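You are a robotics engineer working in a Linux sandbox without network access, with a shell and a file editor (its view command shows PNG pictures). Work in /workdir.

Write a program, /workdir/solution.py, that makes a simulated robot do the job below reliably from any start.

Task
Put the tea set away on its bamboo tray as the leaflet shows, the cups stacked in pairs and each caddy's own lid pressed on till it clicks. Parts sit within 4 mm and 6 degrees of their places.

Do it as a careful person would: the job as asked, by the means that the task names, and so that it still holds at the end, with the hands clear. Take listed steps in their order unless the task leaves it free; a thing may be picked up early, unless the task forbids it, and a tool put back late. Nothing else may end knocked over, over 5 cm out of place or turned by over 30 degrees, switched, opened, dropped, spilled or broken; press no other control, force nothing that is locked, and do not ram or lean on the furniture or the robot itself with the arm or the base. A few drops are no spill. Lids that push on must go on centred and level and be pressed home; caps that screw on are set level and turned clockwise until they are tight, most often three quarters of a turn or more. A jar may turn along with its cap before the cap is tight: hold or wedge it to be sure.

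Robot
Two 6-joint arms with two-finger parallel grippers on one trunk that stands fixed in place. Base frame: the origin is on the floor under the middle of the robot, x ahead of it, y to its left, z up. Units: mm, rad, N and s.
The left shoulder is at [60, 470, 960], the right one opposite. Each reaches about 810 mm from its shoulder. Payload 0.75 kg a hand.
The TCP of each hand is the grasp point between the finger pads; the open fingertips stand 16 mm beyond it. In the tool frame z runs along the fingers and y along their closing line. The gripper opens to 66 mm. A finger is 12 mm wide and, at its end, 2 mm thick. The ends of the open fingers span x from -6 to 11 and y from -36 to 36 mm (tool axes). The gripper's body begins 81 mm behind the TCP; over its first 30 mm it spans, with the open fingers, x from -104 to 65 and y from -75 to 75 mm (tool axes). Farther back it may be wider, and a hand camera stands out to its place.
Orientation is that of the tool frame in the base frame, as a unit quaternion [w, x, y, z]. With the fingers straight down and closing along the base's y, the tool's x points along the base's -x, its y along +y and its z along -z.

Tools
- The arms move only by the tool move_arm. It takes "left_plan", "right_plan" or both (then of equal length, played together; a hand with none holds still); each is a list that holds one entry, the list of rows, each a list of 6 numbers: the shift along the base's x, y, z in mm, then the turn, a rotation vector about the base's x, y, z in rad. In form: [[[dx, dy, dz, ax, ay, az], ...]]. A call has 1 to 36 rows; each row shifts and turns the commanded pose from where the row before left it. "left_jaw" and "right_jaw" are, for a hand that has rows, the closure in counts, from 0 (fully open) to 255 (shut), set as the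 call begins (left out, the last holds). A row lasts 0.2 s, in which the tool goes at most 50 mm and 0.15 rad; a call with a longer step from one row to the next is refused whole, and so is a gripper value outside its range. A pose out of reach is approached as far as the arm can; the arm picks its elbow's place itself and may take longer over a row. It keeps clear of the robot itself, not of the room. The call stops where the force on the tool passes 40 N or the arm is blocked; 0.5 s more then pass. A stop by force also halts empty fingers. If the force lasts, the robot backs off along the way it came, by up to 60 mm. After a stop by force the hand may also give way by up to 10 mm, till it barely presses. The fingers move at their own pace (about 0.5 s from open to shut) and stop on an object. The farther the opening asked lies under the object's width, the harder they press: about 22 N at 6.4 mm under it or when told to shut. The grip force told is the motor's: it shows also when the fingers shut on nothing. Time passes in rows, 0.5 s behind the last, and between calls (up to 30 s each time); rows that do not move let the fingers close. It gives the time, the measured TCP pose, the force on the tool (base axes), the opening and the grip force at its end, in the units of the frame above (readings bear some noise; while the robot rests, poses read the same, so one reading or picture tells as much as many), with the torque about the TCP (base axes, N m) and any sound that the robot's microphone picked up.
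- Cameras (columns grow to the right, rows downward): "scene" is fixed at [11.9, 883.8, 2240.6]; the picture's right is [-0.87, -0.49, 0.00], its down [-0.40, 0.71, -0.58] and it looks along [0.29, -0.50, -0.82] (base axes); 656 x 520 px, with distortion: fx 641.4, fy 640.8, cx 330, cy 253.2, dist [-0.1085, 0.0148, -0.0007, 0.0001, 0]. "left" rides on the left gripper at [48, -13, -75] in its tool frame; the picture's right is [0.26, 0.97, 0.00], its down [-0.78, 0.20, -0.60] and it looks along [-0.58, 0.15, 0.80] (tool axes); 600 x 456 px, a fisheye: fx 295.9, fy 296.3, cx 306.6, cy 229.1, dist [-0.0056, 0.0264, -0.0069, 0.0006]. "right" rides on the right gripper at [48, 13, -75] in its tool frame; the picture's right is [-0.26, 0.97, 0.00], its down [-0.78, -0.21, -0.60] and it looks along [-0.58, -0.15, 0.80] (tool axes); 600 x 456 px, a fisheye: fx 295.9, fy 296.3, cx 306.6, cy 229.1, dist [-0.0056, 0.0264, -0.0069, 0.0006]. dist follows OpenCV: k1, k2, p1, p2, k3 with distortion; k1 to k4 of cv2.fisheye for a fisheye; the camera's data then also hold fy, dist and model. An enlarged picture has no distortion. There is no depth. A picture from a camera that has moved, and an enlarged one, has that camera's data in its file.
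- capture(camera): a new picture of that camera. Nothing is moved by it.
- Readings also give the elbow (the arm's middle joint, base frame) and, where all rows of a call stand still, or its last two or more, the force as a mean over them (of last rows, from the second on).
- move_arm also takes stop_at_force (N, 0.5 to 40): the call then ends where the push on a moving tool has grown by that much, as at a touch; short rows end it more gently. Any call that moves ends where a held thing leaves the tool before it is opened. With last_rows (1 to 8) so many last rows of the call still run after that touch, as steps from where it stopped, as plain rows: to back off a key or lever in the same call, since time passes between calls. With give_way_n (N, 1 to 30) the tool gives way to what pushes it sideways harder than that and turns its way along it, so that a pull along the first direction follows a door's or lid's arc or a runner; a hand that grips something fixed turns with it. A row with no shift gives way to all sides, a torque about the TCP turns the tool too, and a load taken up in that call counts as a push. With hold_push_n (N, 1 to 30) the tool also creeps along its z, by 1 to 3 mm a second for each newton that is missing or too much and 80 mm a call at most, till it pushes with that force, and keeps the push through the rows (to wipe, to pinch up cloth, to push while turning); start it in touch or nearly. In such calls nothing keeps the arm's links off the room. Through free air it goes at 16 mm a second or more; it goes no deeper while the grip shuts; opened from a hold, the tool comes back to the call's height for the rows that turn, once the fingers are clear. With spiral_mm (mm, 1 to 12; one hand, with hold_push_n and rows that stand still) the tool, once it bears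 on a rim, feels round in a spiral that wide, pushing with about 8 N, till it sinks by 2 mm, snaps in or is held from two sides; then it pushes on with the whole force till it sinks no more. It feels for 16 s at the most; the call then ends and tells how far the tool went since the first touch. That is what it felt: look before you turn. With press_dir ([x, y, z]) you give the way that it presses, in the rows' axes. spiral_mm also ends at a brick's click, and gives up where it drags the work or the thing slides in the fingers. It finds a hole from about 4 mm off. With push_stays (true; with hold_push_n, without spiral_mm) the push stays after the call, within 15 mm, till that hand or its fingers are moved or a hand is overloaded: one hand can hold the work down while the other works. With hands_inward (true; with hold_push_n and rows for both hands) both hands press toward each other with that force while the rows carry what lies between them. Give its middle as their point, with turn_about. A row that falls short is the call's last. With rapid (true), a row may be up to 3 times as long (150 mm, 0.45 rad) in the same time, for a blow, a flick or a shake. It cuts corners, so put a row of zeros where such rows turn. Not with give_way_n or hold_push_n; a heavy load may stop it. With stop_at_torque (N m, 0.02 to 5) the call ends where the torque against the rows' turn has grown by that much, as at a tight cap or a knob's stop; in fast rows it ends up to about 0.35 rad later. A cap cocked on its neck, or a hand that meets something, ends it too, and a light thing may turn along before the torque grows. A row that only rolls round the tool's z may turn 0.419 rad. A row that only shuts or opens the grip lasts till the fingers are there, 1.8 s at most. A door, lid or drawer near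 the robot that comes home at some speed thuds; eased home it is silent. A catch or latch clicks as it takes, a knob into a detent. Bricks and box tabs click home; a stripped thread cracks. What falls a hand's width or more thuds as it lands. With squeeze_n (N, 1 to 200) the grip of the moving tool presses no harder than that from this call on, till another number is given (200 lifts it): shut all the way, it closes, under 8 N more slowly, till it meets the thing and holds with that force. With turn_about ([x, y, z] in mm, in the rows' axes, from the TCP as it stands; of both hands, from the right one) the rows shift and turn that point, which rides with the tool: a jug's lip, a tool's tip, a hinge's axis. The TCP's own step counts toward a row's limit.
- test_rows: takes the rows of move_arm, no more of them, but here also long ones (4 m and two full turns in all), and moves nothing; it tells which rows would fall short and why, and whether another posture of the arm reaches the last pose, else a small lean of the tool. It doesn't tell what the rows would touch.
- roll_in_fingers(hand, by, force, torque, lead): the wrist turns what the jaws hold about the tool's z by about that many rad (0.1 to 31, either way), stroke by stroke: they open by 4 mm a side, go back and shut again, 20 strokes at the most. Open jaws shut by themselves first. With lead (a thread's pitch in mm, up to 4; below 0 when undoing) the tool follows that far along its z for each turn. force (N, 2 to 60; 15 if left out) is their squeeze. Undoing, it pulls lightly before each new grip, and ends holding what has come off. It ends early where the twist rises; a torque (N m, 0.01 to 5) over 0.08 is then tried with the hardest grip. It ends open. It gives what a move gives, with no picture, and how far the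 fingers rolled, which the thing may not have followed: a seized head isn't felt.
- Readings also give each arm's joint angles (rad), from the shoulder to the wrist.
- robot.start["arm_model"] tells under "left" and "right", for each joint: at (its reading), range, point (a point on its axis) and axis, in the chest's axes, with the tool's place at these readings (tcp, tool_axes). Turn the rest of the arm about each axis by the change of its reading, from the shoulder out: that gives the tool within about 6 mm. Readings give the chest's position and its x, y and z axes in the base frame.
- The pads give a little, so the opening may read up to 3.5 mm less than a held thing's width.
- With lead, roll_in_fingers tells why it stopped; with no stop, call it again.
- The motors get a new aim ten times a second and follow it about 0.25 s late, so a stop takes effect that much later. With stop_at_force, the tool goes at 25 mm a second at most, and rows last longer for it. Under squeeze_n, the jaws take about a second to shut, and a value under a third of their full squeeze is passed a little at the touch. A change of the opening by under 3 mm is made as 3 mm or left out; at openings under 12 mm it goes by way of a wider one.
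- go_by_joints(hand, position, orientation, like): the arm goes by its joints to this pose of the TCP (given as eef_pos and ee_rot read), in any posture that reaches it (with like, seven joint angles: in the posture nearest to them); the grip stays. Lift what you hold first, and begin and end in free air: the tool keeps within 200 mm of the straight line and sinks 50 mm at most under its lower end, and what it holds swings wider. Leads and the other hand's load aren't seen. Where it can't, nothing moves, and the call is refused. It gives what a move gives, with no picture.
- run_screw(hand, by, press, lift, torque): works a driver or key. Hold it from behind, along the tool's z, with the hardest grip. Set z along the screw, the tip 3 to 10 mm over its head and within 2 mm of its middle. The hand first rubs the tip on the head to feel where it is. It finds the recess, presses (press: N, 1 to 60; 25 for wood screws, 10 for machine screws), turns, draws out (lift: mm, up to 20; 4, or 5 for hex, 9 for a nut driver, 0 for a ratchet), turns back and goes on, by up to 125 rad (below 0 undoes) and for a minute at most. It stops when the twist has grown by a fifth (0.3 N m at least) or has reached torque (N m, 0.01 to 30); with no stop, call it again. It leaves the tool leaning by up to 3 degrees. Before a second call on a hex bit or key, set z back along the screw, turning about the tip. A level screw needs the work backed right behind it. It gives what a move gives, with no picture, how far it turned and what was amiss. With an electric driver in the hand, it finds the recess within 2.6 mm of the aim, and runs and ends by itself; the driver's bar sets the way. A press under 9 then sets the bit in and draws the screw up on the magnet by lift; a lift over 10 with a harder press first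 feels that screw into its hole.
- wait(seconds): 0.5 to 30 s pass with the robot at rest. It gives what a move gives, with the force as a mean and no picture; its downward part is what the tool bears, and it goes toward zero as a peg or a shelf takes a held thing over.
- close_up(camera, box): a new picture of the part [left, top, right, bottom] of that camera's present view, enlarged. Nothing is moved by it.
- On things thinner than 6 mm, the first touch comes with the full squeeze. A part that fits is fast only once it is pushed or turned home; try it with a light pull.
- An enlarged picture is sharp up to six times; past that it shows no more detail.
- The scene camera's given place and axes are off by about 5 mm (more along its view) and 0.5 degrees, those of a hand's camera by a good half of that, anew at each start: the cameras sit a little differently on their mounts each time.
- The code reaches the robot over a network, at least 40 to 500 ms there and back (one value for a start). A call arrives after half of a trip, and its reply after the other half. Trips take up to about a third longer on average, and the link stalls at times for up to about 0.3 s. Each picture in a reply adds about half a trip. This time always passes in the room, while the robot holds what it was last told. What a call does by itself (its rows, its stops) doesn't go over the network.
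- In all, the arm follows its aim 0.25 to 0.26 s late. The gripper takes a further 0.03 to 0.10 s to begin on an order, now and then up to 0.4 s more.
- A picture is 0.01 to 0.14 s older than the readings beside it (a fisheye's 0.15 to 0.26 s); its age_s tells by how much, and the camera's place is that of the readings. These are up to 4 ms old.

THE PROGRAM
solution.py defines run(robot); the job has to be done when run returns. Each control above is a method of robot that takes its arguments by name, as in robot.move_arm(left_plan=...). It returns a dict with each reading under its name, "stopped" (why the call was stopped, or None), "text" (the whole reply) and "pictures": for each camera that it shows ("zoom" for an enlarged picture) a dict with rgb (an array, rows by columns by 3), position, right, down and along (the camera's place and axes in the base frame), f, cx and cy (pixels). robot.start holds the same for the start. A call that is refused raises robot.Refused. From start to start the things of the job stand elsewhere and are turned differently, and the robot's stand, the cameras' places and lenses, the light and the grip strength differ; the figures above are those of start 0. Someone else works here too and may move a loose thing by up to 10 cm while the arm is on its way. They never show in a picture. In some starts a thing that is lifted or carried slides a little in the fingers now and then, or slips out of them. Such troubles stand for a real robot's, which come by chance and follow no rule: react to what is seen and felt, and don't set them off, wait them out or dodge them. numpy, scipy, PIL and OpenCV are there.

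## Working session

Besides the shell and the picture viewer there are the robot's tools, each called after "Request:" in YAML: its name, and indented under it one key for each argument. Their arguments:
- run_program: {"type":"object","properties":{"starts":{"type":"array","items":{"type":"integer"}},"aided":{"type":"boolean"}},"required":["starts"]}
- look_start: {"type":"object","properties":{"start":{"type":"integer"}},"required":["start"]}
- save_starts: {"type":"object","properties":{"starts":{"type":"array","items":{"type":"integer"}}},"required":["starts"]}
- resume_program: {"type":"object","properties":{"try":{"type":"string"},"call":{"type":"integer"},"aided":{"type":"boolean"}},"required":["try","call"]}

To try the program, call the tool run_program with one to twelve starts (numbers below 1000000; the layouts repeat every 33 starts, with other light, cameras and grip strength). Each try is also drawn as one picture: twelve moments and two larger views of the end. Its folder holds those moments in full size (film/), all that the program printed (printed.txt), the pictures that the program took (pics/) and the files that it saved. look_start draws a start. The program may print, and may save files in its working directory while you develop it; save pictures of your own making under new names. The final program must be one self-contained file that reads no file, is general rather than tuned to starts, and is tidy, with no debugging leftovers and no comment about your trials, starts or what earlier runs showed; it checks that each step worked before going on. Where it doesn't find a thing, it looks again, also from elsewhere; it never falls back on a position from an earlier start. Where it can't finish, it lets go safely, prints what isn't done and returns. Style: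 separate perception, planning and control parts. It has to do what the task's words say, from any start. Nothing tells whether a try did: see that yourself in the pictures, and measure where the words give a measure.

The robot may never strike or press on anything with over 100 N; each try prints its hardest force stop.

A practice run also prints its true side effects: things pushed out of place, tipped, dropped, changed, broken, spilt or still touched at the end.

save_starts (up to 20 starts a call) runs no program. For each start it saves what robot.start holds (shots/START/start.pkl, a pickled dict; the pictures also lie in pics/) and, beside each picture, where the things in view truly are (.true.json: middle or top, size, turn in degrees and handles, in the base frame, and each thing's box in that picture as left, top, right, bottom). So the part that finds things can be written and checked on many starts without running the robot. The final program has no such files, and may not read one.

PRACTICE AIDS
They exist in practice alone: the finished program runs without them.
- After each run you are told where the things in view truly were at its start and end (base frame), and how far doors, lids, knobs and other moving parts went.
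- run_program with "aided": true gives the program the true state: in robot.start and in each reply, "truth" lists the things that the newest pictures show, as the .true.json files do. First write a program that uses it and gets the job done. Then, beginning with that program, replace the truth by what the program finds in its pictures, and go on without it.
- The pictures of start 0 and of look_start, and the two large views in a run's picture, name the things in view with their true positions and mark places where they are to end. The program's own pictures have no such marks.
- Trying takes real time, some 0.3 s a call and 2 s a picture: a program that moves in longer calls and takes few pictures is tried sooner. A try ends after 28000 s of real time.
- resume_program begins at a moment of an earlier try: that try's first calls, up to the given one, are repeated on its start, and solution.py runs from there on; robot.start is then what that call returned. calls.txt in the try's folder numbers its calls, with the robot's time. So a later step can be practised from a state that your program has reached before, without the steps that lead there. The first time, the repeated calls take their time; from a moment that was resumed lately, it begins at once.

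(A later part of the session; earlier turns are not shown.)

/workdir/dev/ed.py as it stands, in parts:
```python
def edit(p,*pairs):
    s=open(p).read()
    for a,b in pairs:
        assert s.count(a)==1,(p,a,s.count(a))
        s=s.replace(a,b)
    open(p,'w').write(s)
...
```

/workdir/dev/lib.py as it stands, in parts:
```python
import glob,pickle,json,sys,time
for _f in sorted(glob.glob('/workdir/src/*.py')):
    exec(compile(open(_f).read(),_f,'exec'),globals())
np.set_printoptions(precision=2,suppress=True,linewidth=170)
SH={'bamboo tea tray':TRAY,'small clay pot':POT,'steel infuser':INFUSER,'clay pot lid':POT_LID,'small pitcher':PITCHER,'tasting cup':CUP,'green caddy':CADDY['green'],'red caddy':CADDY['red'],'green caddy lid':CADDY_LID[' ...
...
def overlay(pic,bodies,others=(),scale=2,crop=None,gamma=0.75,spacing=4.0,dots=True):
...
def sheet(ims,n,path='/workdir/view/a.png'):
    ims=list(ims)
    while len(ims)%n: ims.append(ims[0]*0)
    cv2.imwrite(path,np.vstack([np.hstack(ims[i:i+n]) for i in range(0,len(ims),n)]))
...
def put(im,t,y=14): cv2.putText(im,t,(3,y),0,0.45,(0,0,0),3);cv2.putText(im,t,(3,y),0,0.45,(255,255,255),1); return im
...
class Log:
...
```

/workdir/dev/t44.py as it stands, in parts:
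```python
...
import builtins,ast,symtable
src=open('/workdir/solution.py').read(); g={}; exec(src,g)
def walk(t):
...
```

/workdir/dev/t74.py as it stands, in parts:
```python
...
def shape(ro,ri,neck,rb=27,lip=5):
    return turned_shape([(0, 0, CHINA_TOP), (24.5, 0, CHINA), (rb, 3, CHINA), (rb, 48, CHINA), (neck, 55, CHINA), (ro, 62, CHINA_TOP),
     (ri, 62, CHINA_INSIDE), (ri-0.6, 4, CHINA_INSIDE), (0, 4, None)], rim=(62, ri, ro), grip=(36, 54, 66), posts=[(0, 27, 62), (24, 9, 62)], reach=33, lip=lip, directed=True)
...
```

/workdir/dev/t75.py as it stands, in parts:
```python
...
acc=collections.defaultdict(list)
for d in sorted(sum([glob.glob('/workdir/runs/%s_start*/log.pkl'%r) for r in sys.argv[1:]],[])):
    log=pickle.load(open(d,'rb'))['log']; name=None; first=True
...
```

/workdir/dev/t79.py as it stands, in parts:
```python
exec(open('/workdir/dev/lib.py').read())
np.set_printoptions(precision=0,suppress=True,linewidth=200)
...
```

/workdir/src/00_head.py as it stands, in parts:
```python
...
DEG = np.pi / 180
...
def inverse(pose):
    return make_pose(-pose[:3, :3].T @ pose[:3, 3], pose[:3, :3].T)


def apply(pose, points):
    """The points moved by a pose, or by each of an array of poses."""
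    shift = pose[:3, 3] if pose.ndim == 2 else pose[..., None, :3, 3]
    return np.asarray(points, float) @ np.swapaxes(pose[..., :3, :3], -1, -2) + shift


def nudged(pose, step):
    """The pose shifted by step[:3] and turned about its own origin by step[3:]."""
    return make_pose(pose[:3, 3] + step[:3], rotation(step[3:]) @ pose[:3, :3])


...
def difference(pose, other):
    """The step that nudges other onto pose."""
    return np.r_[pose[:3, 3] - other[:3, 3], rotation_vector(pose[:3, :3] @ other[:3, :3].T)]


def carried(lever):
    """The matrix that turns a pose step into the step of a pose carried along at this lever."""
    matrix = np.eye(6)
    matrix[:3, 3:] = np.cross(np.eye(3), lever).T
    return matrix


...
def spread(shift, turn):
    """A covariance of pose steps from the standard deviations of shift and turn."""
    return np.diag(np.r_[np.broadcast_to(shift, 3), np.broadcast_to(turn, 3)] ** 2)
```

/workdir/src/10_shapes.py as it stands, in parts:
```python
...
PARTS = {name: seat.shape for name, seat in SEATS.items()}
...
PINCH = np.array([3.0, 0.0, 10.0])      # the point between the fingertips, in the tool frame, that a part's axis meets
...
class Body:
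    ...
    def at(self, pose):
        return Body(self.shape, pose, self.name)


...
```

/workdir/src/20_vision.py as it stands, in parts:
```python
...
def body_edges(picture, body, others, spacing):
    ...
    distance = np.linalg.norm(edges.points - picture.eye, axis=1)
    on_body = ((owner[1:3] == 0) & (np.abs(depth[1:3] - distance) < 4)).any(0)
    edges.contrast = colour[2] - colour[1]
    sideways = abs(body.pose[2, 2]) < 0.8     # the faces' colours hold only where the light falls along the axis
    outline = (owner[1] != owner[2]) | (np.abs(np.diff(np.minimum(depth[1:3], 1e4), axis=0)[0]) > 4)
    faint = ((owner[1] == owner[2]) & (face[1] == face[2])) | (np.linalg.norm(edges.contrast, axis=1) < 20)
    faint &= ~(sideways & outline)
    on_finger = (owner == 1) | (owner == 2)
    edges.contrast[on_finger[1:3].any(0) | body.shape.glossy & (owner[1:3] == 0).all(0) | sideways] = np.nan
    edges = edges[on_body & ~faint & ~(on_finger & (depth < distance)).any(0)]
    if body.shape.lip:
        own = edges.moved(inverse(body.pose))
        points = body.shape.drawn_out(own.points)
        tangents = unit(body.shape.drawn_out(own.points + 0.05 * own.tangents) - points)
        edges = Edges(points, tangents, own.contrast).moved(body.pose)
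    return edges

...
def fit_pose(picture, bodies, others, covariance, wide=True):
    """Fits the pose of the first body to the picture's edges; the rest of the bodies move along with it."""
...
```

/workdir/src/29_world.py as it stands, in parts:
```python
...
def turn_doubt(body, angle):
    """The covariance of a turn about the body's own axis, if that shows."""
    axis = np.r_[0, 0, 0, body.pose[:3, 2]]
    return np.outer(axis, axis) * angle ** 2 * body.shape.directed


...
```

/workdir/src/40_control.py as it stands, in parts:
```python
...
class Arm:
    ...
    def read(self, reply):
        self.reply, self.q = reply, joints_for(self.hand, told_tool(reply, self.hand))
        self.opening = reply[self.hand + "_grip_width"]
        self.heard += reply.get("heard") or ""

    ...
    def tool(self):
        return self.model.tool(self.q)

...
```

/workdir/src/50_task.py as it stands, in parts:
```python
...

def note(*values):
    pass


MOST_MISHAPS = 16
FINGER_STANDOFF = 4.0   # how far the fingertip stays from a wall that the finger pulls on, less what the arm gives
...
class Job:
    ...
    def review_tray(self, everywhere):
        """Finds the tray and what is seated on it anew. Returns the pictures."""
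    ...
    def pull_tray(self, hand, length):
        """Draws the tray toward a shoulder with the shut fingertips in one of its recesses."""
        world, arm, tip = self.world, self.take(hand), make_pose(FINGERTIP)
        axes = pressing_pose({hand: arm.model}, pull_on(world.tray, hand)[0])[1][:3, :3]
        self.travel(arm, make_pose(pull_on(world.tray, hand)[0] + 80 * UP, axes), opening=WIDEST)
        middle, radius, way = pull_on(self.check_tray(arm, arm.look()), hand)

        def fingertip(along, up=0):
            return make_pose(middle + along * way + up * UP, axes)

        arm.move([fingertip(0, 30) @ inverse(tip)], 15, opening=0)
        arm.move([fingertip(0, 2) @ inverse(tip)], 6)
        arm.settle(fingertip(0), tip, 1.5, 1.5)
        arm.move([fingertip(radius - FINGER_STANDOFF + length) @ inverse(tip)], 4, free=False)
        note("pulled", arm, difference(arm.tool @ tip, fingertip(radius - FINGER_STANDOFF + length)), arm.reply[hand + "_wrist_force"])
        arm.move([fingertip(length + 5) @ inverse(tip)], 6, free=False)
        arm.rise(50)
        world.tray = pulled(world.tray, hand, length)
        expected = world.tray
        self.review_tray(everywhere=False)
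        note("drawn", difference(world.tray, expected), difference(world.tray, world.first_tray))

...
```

View /workdir/view/a.png

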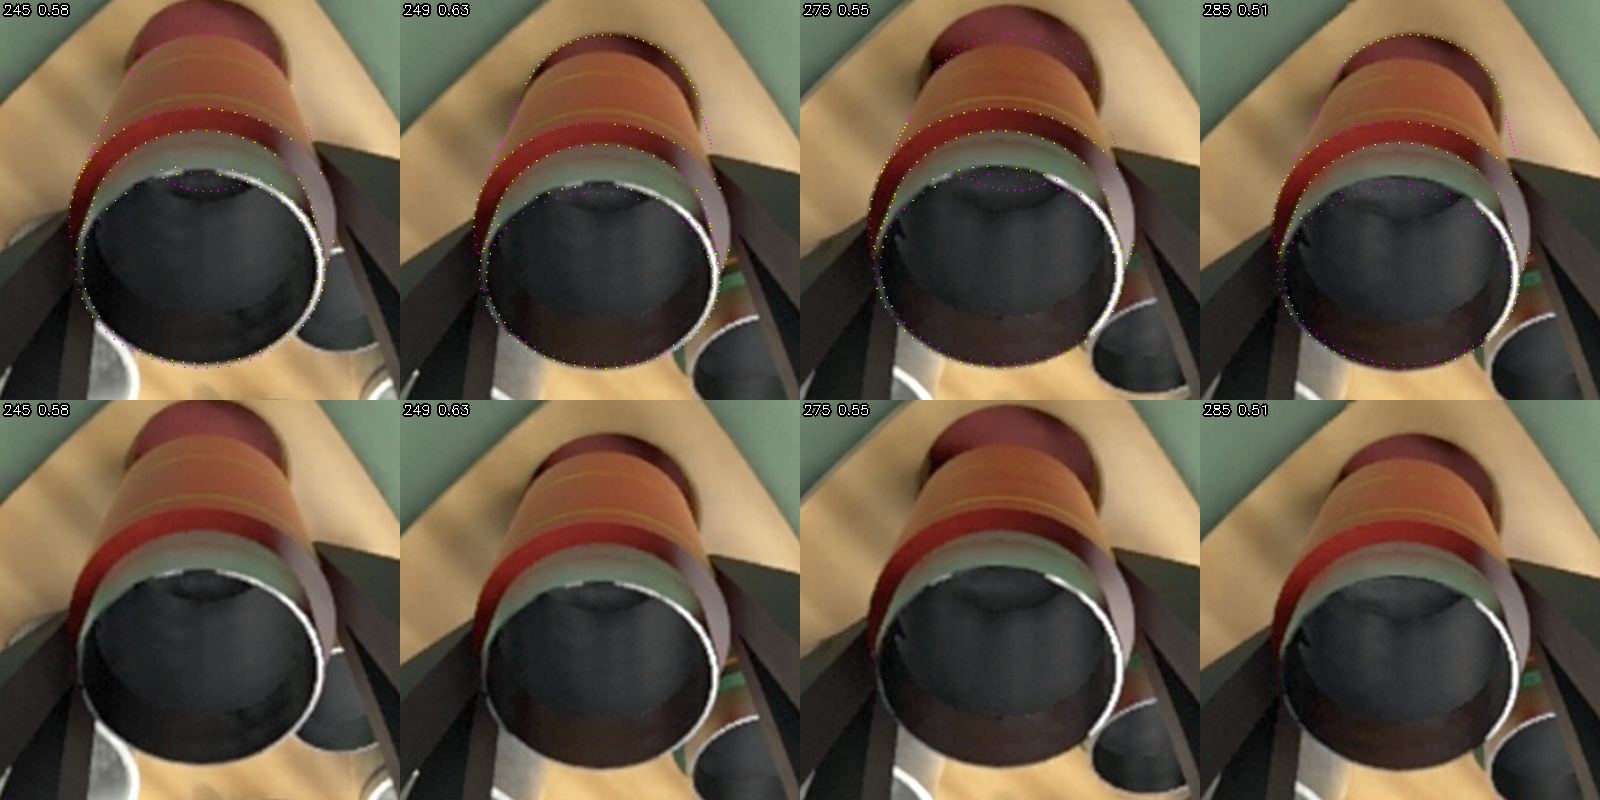

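```bash
cd /workdir; cat > dev/t80.py <<'E'
# sequential re-fit of held parts from the logs; reports jitter between consecutive looks
import sys
exec(open('/workdir/dev/lib.py').read())
variant=sys.argv[1]; what=sys.argv[2].split(','); runs=sys.argv[3:]
if 'U' in variant:
    src=open('/workdir/src/20_vision.py').read().replace("body.shape.glossy & (owner[1:3] == 0).all(0)","body.shape.glossy & (owner[1:3] >= 0).all(0)")
    exec(src,globals())
if 'A' in variant:
    src=open('/workdir/src/20_vision.py').read().replace("body.shape.glossy & (owner[1:3] == 0).all(0)","body.shape.glossy")
    exec(src,globals())
if 'T' in variant:
    _old=fit_held
    def fit_held(picture, load, others):
        body = load.at(picture.tool @ load.pose)
        frame = carried(body.position - apply(picture.tool, PINCH)) @ np.kron(np.eye(2), picture.tool[:3, :3])
        cov=frame @ spread((1,0.6,1),(0.01,0.02,0.01)) @ frame.T+turn_doubt(body,2*DEG)
        near=fit_pose(picture,[body],others,cov,wide=False)
        far=_old(picture,load,others)
        return far if far.support>near.support+0.07 or FIRST[0] else near
FIRST=[0]
out=[]
for d in sorted(sum([glob.glob('/workdir/runs/%s_start*/log.pkl'%r) for r in runs],[])):
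    L=Log(d.split('/')[-2]); load=None; name=''
    for i,(t,c,v) in enumerate(L.log):
        if t=='plan': name=v[0]; load=None; touched=False
        if t in('entered','lowered'): touched=True
        if t=='in hand' and any(w in name for w in what):
            v=L[i]; p=v[0]; FIRST[0]=load is None
            if load is None: load=v[1][0].at(inverse(p.tool)@nudged(v[1][0].pose,-v[4]))
            fit=fit_held(p,load,v[2]); new=load.at(inverse(p.tool)@fit.pose)
            dd=difference(fit.pose,p.tool@load.pose)
            out.append((L.dir.split('/')[-1],i,name,FIRST[0],touched,fit.support,dd,v[4],v[3]['support'])); load=new
pickle.dump(out,open('/tmp/t80_%s.pkl'%variant,'wb'))
for n in sorted({o[2] for o in out}):
    s=[o for o in out if o[2]==n and not o[3] and not o[4]]
    j=np.array([np.hypot(*o[6][:2]) for o in s]); k=np.array([np.hypot(*o[7][:2]) for o in s])
    print(variant,n,len(s),'jitter new',np.percentile(j,[50,80,95,100]),'old',np.percentile(k,[50,80,95,100]),'sup %.2f min %.2f'%(np.mean([o[5] for o in s]),min(o[5] for o in s)))
E
(python dev/t80.py U caddy 027 023; python dev/t80.py A caddy 027 023) & (python dev/t80.py T caddy 027 023;  python dev/t80.py UT caddy 027 023); wait
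```

```text
U green caddy 36 jitter new [0.13 0.29 0.64 1.94] old [0.23 0.49 1.35 2.23] sup 0.65 min 0.57
U red caddy 38 jitter new [0.18 0.25 0.42 0.46] old [0.38 0.8  4.4  5.1 ] sup 0.67 min 0.49
T green caddy 36 jitter new [0.18 0.32 0.89 2.02] old [0.23 0.49 1.35 2.23] sup 0.60 min 0.51
T red caddy 38 jitter new [0.24 0.32 0.51 0.64] old [0.38 0.8  4.4  5.1 ] sup 0.60 min 0.49
A green caddy 36 jitter new [0.13 0.3  0.63 1.95] old [0.23 0.49 1.35 2.23] sup 0.65 min 0.57
A red caddy 38 jitter new [0.17 0.25 0.37 0.42] old [0.38 0.8  4.4  5.1 ] sup 0.67 min 0.49
UT green caddy 36 jitter new [0.12 0.25 0.3  1.89] old [0.23 0.49 1.35 2.23] sup 0.65 min 0.57
UT red caddy 38 jitter new [0.17 0.24 0.39 0.44] old [0.38 0.8  4.4  5.1 ] sup 0.67 min 0.49
```

```bash
cd /workdir; python - <<'E'
exec(open('dev/lib.py').read())
ims=[]
for r,idx in (('027_start179',[130,134,139]),('027_start181',[118,127,128,138,328]),('027_start180',[26,316]),('027_start182',[39]),('027_start167',[27])):
    L=Log(r)
    for i in idx:
        while L.log[i][0]!='in hand': i-=1
        v=L[i]
        ims.append(put(overlay(v[0],v[1],v[2],crop=380,scale=3),'%s %d %.2f'%(r[-3:],i,v[3]['support'])))
sheet(ims,4)
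E
sed -n 125,145p runs/027_start179/notes.txt; sed -n 112,152p runs/027_start181/notes.txt
```

```text
124 #220 in hand sup 0.84 n 232 [-0.6 -0.7 0.5 | -0.3 0.0 0.0]
125 #222 in hand sup 0.75 n 285 [-0.1 -0.1 0.0 | -0.1 0.1 0.0]
126 #222 tray sup 0.67 n 772 [0.7 -0.4 -0.1 | -0.1 0.0 0.3]
127 #222 aim 0.3 3.6
128 #223 hover [0.6 -0.1 1.6 | -0.1 -0.4 0.3]
129 #224 in hand sup 0.77 n 287 [0.0 0.0 -0.0 | 0.0 -0.0 0.0]
130 #224 tray sup 0.64 n 738 [-0.4 -0.4 -0.7 | -0.1 -0.0 0.0]
131 #224 aim 0.3 3.6
132 #226 hover [0.2 -0.3 0.7 | 0.2 -0.3 -0.1]
133 #227 entered [0.7 1.2 -2.3 | 0.2 -0.1 -0.1]
134 #229 in hand sup 0.76 n 298 [-1.8 -2.6 0.3 | -5.8 4.1 0.1]
135 #229 tray sup 0.67 n 741 [0.5 -0.2 0.6 | -0.0 -0.0 -0.0]
136 #229 aim 0.3 2.9
137 #230 hover [0.2 0.3 -0.2 | -0.1 0.2 0.1]
138 #231 entered [-0.8 -0.9 -4.9 | 0.0 0.1 0.0]
139 #232 lowered [0.0 1.1 1.4 | 0.4 -0.2 -0.1]
140 #234 in hand sup 0.77 n 273 [0.1 0.1 -0.1 | 0.1 -0.0 -0.0]
141 #234 home [0.1 1.1 0.5 | 0.6 -0.2 -0.1] 0.6
142 #237 tray sup 0.63 n 1108 [-0.5 0.2 0.8 | -0.2 0.1 -0.1]
143 #237 seated sup 0.82 n 231 [-0.8 0.3 0.0 | 0.1 0.3 90.0] 0.3
144 #237 plan outer top cup left lean 10 cost 0.8 goal [448.  39. 774.]
111 #234 grasp [-1.0 -0.1 -0.4 | 0.0 -0.1 0.2]
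112 #235 closed 44.8 22.6
113 #237 in hand sup 0.68 n 237 [0.2 0.6 0.1 | 0.3 0.5 0.0]
114 #239 in hand sup 0.78 n 289 [0.0 0.1 0.0 | 0.1 -0.1 0.0]
115 #239 tray sup 0.69 n 508 [-0.1 -0.1 -0.8 | -0.1 -0.1 -0.3]
116 #239 aim 0.3 2.4
117 #242 hover [-0.6 -0.5 -2.3 | -0.0 0.2 -0.2]
118 #243 in hand sup 0.76 n 289 [-0.0 0.0 0.1 | 0.0 0.0 0.0]
119 #243 tray sup 0.69 n 524 [0.3 -0.1 -0.2 | -0.2 -0.1 -0.1]
120 #243 aim 0.3 2.3
121 #252 hover [1.8 -1.6 0.8 | 0.3 0.1 -0.2]
122 #253 entered [-0.8 0.7 -4.2 | 0.1 0.1 -0.3]
123 #254 lowered [-0.7 0.3 3.8 | -0.1 -0.0 -0.1]
124 #255 borne 2 [-0.4 0.0 3.6 | -0.1 -0.0 -0.1]
125 #256 borne 4 [-0.3 -0.0 3.5 | -0.2 -0.1 -0.1]
126 #257 borne 6 [-0.3 0.4 3.2 | -0.2 -0.2 -0.3]
127 #259 in hand sup 0.67 n 271 [3.0 -2.8 1.1 | -6.4 -6.9 0.0]
128 #259 home [2.2 -2.8 4.7 | -6.6 -7.2 -0.2] 10.0
129 #261 in hand sup 0.73 n 270 [-0.1 -0.1 -0.0 | -0.2 0.1 -0.0]
130 #261 tray sup 0.69 n 513 [0.5 -0.8 0.3 | -0.2 -0.1 0.1]
131 #261 aim -0.0 2.6
132 #268 hover [0.6 -0.3 1.2 | -0.1 0.0 -0.1]
133 #269 entered [1.2 -0.1 -4.3 | -0.1 -0.6 -0.2]
134 #270 lowered [0.8 0.2 3.8 | -0.2 -0.3 0.1]
135 #271 borne 2 [1.0 -0.0 3.8 | -0.2 -0.3 0.1]
136 #272 borne 4 [0.9 0.0 3.6 | -0.4 -0.4 0.1]
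137 #273 borne 6 [1.0 -0.0 3.6 | -0.6 -0.6 0.2]
138 #275 in hand sup 0.67 n 284 [-3.1 2.7 0.2 | 7.2 8.6 0.2]
139 #275 home [-2.8 2.4 3.7 | 6.5 7.9 0.2] 10.0
140 #277 in hand sup 0.76 n 285 [-0.4 0.2 0.4 | 0.3 0.4 0.0]
141 #277 tray sup 0.63 n 513 [0.6 -0.2 2.2 | -0.1 -0.2 0.1]
142 #277 aim 0.3 0.7
143 #283 hover [0.0 0.2 1.2 | 0.1 -0.2 0.2]
144 #284 entered [0.7 0.0 -2.5 | -0.2 0.0 0.1]
145 #285 lowered [1.6 -1.2 5.3 | -0.5 -0.3 -0.2]
146 #286 borne 2 [1.4 -1.1 5.3 | -0.4 -0.2 -0.3]
147 #287 borne 4 [0.7 -0.5 4.0 | -0.3 -0.1 -0.3]
148 #288 borne 6 [-1.0 1.3 -0.9 | 0.0 0.2 -0.2]
149 #290 in hand sup 0.77 n 252 [0.7 -0.5 0.2 | -1.2 -1.6 -0.0]
150 #290 home [-0.7 0.1 -0.6 | -1.3 -1.6 -0.3] 2.2
151 #293 tray sup 0.65 n 831 [-0.6 -0.3 0.3 | -0.2 -0.2 -0.2]
```

View /workdir/view/a.png

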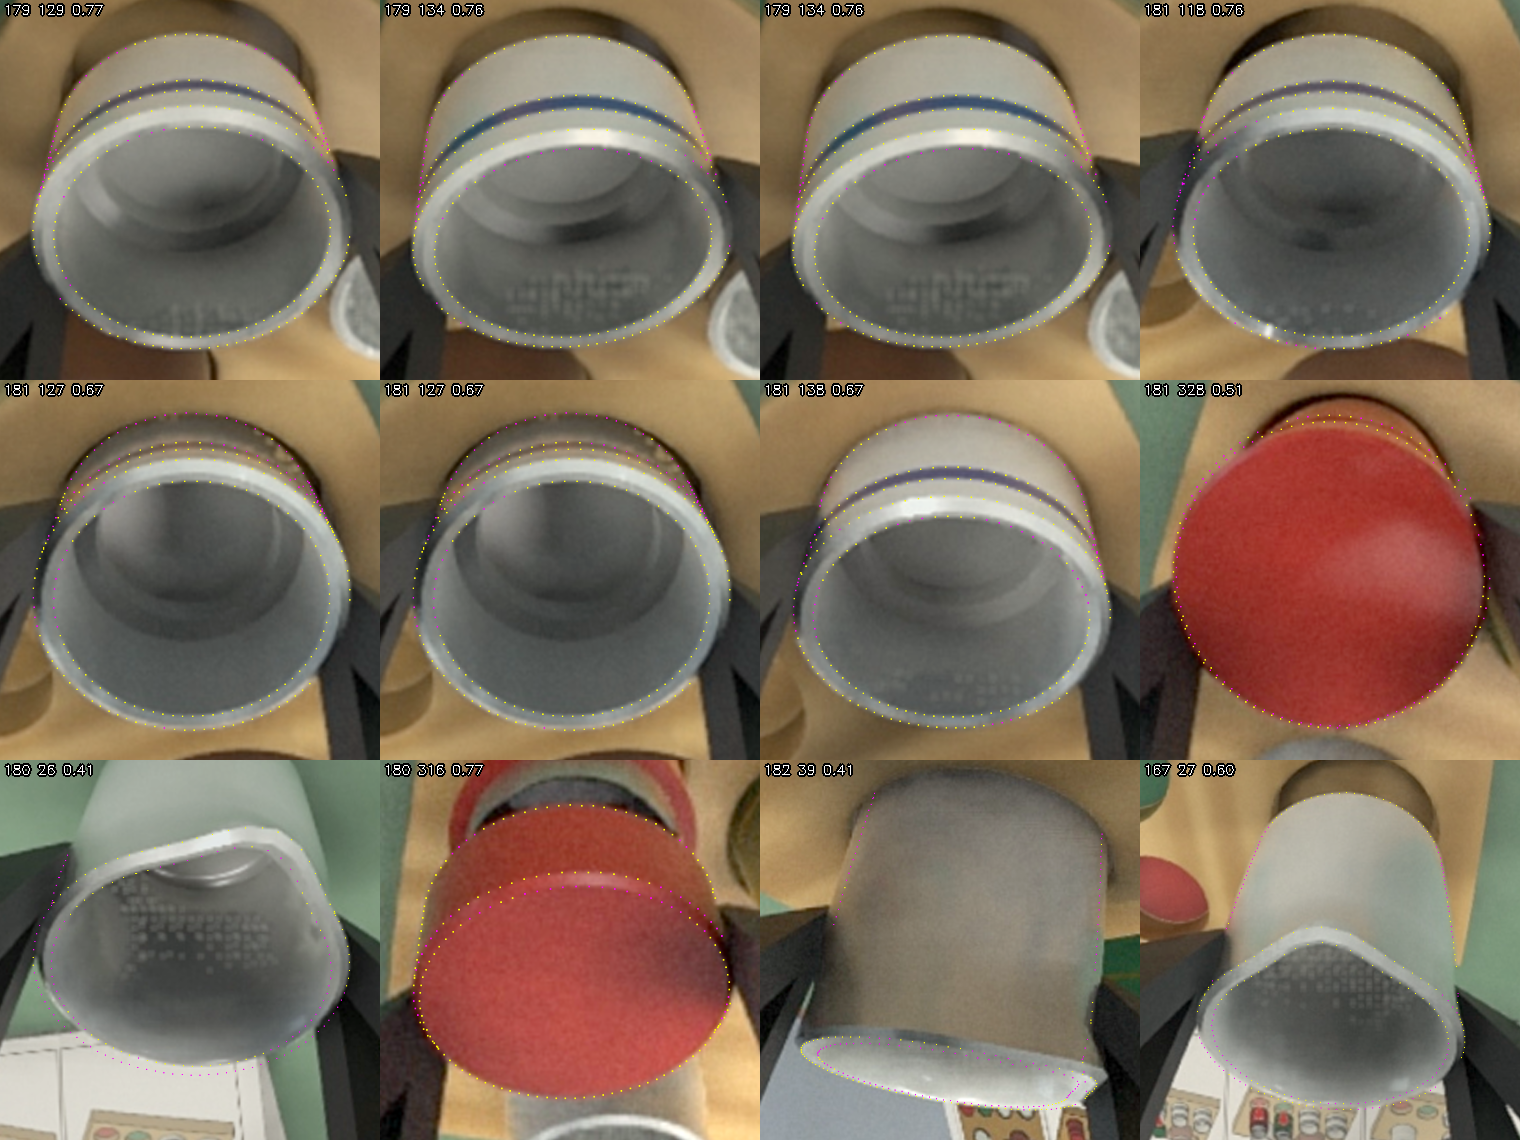

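```bash
cd /workdir; python - <<'E'
s=open('dev/t80.py').read()
s=s.replace("FIRST=[0]\n","FIRST=[0]\nif 'G' in variant:\n    for n in PARTS: PARTS[n].glossy=PARTS[n].glossy or any(w in n for w in ('pitcher','cup','lid')) and n!='pot lid'\n")
open('dev/t80.py','w').write(s)
E
(python dev/t80.py UT pot,pitcher,infuser,cup,lid 027 ) & (python dev/t80.py UG pitcher,cup,lid 027;  python dev/t80.py U pitcher 027); wait
```

```text
UG green lid 22 jitter new [0.18 0.32 0.49 0.5 ] old [0.21 0.31 0.45 1.02] sup 0.62 min 0.47
UG inner cup 22 jitter new [0.08 0.21 0.56 0.6 ] old [0.09 0.22 0.53 0.56] sup 0.84 min 0.76
UG inner top cup 24 jitter new [0.1  0.2  0.27 0.43] old [0.09 0.19 0.24 0.43] sup 0.81 min 0.72
UG outer cup 22 jitter new [0.08 0.18 0.52 0.58] old [0.09 0.24 0.57 0.6 ] sup 0.83 min 0.71
UG outer top cup 24 jitter new [0.09 0.19 0.26 0.48] old [0.07 0.13 0.21 0.46] sup 0.80 min 0.70
UG pitcher 34 jitter new [0.33 0.77 2.26 4.18] old [0.29 0.64 1.72 2.99] sup 0.61 min 0.47
UG pot lid 22 jitter new [0.13 0.24 0.39 0.43] old [0.13 0.24 0.31 0.43] sup 0.61 min 0.38
UG red lid 26 jitter new [0.1  0.16 0.25 0.31] old [0.1  0.19 0.25 0.27] sup 0.66 min 0.56
U pitcher 34 jitter new [0.3  0.61 1.87 2.95] old [0.29 0.64 1.72 2.99] sup 0.57 min 0.44
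UT green lid 22 jitter new [0.17 0.24 0.44 0.45] old [0.21 0.31 0.45 1.02] sup 0.62 min 0.41
UT infuser 22 jitter new [0.09 0.2  0.34 0.83] old [0.09 0.21 0.33 0.89] sup 0.75 min 0.68
UT inner cup 22 jitter new [0.07 0.18 0.5  0.55] old [0.09 0.22 0.53 0.56] sup 0.74 min 0.64
UT inner top cup 24 jitter new [0.07 0.17 0.21 0.38] old [0.09 0.19 0.24 0.43] sup 0.75 min 0.64
UT outer cup 22 jitter new [0.08 0.2  0.42 0.48] old [0.09 0.24 0.57 0.6 ] sup 0.73 min 0.62
UT outer top cup 24 jitter new [0.08 0.11 0.16 0.42] old [0.07 0.13 0.21 0.46] sup 0.73 min 0.65
UT pitcher 34 jitter new [0.21 0.52 1.   1.92] old [0.29 0.64 1.72 2.99] sup 0.56 min 0.45
UT pot 30 jitter new [0.11 0.19 0.43 1.64] old [0.12 0.22 0.51 1.58] sup 0.61 min 0.50
UT pot lid 22 jitter new [0.09 0.2  0.29 0.3 ] old [0.13 0.24 0.31 0.43] sup 0.61 min 0.37
UT red lid 26 jitter new [0.1  0.19 0.25 0.31] old [0.1  0.19 0.25 0.27] sup 0.66 min 0.53
```

```bash
cd /workdir; cat dev/ed.py; cat > mk.sh <<'E'
#!/bin/sh
# ./mk.sh = clean build (note() lines stripped); ./mk.sh h [xN] = with dev harness
cd /workdir; python - "$@" <<'PY'
import glob,sys,re
parts=[open(f).read().strip('\n') for f in sorted(glob.glob('src/*.py'))]+[open('dev/%s.py'%a).read().strip('\n') for a in sys.argv[1:]]
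text='\n\n\n'.join(parts)+'\n'
if len(sys.argv)==1: text=re.sub(r'(?m)^ *note\(.*\n','',text)
open('solution.py','w').write(text)
PY
python -c "import ast;ast.parse(open('solution.py').read())"
E
python - <<'E'
exec(open('dev/ed.py').read())
edit('src/20_vision.py',("body.shape.glossy & (owner[1:3] == 0).all(0)","body.shape.glossy & (owner[1:3] >= 0).all(0)"))
edit('src/50_task.py',("def note(*values):\n    pass\n\n\n",""),
("""        expected = world.tray
        self.review_tray(everywhere=False)
        note("drawn", difference(world.tray, expected), difference(world.tray, world.first_tray))""","""        self.review_tray(everywhere=False)
        note("drawn", difference(world.tray, world.first_tray))"""))
edit('dev/lib.py',("np.set_printoptions","def note(*a): pass\nnp.set_printoptions"))
E
./mk.sh; awk 'length>120{print FILENAME": "FNR": "length}' solution.py | wc -l;  grep -n "^.\{121,\}" src/*.py | grep -v "note(" | cut -c1-210; python -m pyflakes solution.py 2>&1 | head; python -m pycodestyle --version
```

```text
def edit(p,*pairs):
    s=open(p).read()
    for a,b in pairs:
        assert s.count(a)==1,(p,a,s.count(a))
        s=s.replace(a,b)
    open(p,'w').write(s)
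def between(p,a,b):
    s=open(p).read(); i=s.index(a); return s[i:s.index(b,i)] if b else s[i:]
32
src/10_shapes.py:164:    tube([(-26, 41.3), (-42.3, 41.3), (-46.8, 38.7), (-48.7, 32.5), (-46.8, 26.3), (-42.3, 23.7), (-28, 23.7)], 2.9, CLAY, CLAY)
src/10_shapes.py:170:     (24, 62, CHINA_INSIDE), (23.4, 4, CHINA_INSIDE), (0, 4, None)], rim=(62, 24, 27.2), grip=(36, 54, 66), posts=[(0, 27, 62), (24, 9, 62)], reach=33, lip=5, directed=True)
src/10_shapes.py:176:     (5, 16, CLAY), (8, 17, CLAY), (8, 25, CLAY), (7, 26, CLAY), (0, 26, None)], rim=(9, 24), grip=(14.5, 16, 34), posts=[(0, 24, 11), (0, 8, 26)])
src/10_shapes.py:183:     (17.4, 61.8, SHINY), (17.4, 2, SHINY), (0, 2, None)], rim=(62, 18), grip=(34, 44, 58), glossy=True) for name, (side, top) in LACQUER.items()}
src/15_kin.py:110:        """By how much the joints keep clear of their stops, of full stretch and of a straight wrist; negative if not."""
src/28_obstacles.py:24:        least = np.full(points.shape[:-1], FAR) if self.clutter is None else np.minimum(self.clutter.clearance(points), FAR)
src/28_obstacles.py:27:            near = np.flatnonzero((np.abs(x - post_x) < radius + FAR) & (np.abs(y - post_y) < radius + FAR) & (z < top + FAR))
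src/28_obstacles.py:28:            least[near] = np.minimum(least[near], beyond(np.hypot(x[near] - post_x, y[near] - post_y) - radius, z[near] - top))
src/28_obstacles.py:32:            least[near] = np.minimum(least[near], beyond((np.abs(own[:, :2]) - TRAY_HALF).max(-1), own[:, 2] - TRAY_TOP))
src/28_strays.py:2:    """The middles of lumps, largest first, that the pictures show and that are neither known bodies nor this clutter."""
src/28_strays.py:12:    solid = (odd > 0.65 * views) & (views >= 2) & (clutter.inland > 0) & (Obstacles(known, clutter).clearance(points) > 0)
src/29_world.py:134:    near = [picture for picture in pictures if picture.shows(picture.project(middle)) and picture.pixels_per_mm(middle) > 0.85]
src/29_world.py:135:    fits = {picture: fit_pose(picture, world.on_tray(), [], spread((5, 5, 2), (0.006, 0.006, 0.03))) for picture in near}
src/30_plan.py:29:    return [make_pose((x, side * y, z), hand_axes(side * heading * DEG, lean * DEG)) for x, y, z, heading, lean in spots]
src/32_grasp.py:40:    """For each tool pose, how far the balls stay from the obstacles; the bulky ones like more room, also from the table."""
src/32_grasp.py:65:    """What each grasp costs on the shape alone: the fingers keep off a handle, a spout, a lip or the lid under a knob."""
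src/32_grasp.py:69:        ears = Body(Shape([], POT.reach, POT.height, posts=[post for post in POT.posts if post[0]]), upright(0, 0, 2000))
src/32_grasp.py:70:        costs = costs + crowding(room(Obstacles([ears]), ears.pose @ grasps(shape), hand_balls(hand, opening)) - (shape is POT))
src/32_grasp.py:90:    return {hand: hold_costs(model, body.pose @ grasps(body.shape), obstacles, opening) for hand, model in models.items()}
src/32_grasp.py:143:        transfers.append(Transfer(first[lean, pick] + second[lean, place], hand, shape, grasps(shape)[lean, pick], turned))
src/32_grasp.py:240:    return np.minimum(obstacles.clearance(clutter.grid.at(TABLE_Z + 5)) - shape.reach, 3 * (clutter.inland - shape.radius - 4))
src/40_control.py:51:        """Corrects the guess at the command after a move through free air: joints that moved trail by their friction."""
src/40_control.py:110:        """Trims the joints till a frame that the tool carries is at the goal; the shoulder turns back only if it must."""
src/50_task.py:95:            fit = max((find_tray(picture, world) for picture in pictures), key=lambda fit: fit.support * (fit.count > 200))
src/50_task.py:109:        body, evidence, support = max((find_stray(pictures, shape, place, world.bodies()) for shape in shapes), key=lambda found: found[1])
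src/50_task.py:122:            seats = [Body(PARTS[name], world.tray @ world.seat(name)) for name in world.open_seats() if PARTS[name] in shapes]
src/50_task.py:126:                if world.missing() and all(np.linalg.norm(middle_of(body) - place) > 30 for body in world.loose.values()):
src/50_task.py:195:        others = [body for body in world.on_tray(tray) if body.name != name] + [arm.load.at(picture.tool @ arm.load.pose)]
src/50_task.py:227:        self.travel(arm, viewing_pose(arm.model, planned, grasp(planned, 0), self.world.obstacles()), opening=shape.grip[2])
src/50_task.py:313:            tray = fit_recess(picture, name, tray, [*world.on_tray(tray)[1:], arm.load.at(picture.tool @ arm.load.pose)])
src/50_task.py:358:        turn = upright(0, 0, 0, (yaw_of(goal) - yaw_of(self.world.tray @ self.world.seat(name))) * (not seat.shape.directed))
src/50_task.py:440:            self.carry_out(body.name, cheapest(plan_righting(self.models, Body(shape, body.pose), obstacles) for shape in shapes))
python3.13: No module named pyflakes
python3.13: No module named pycodestyle
```

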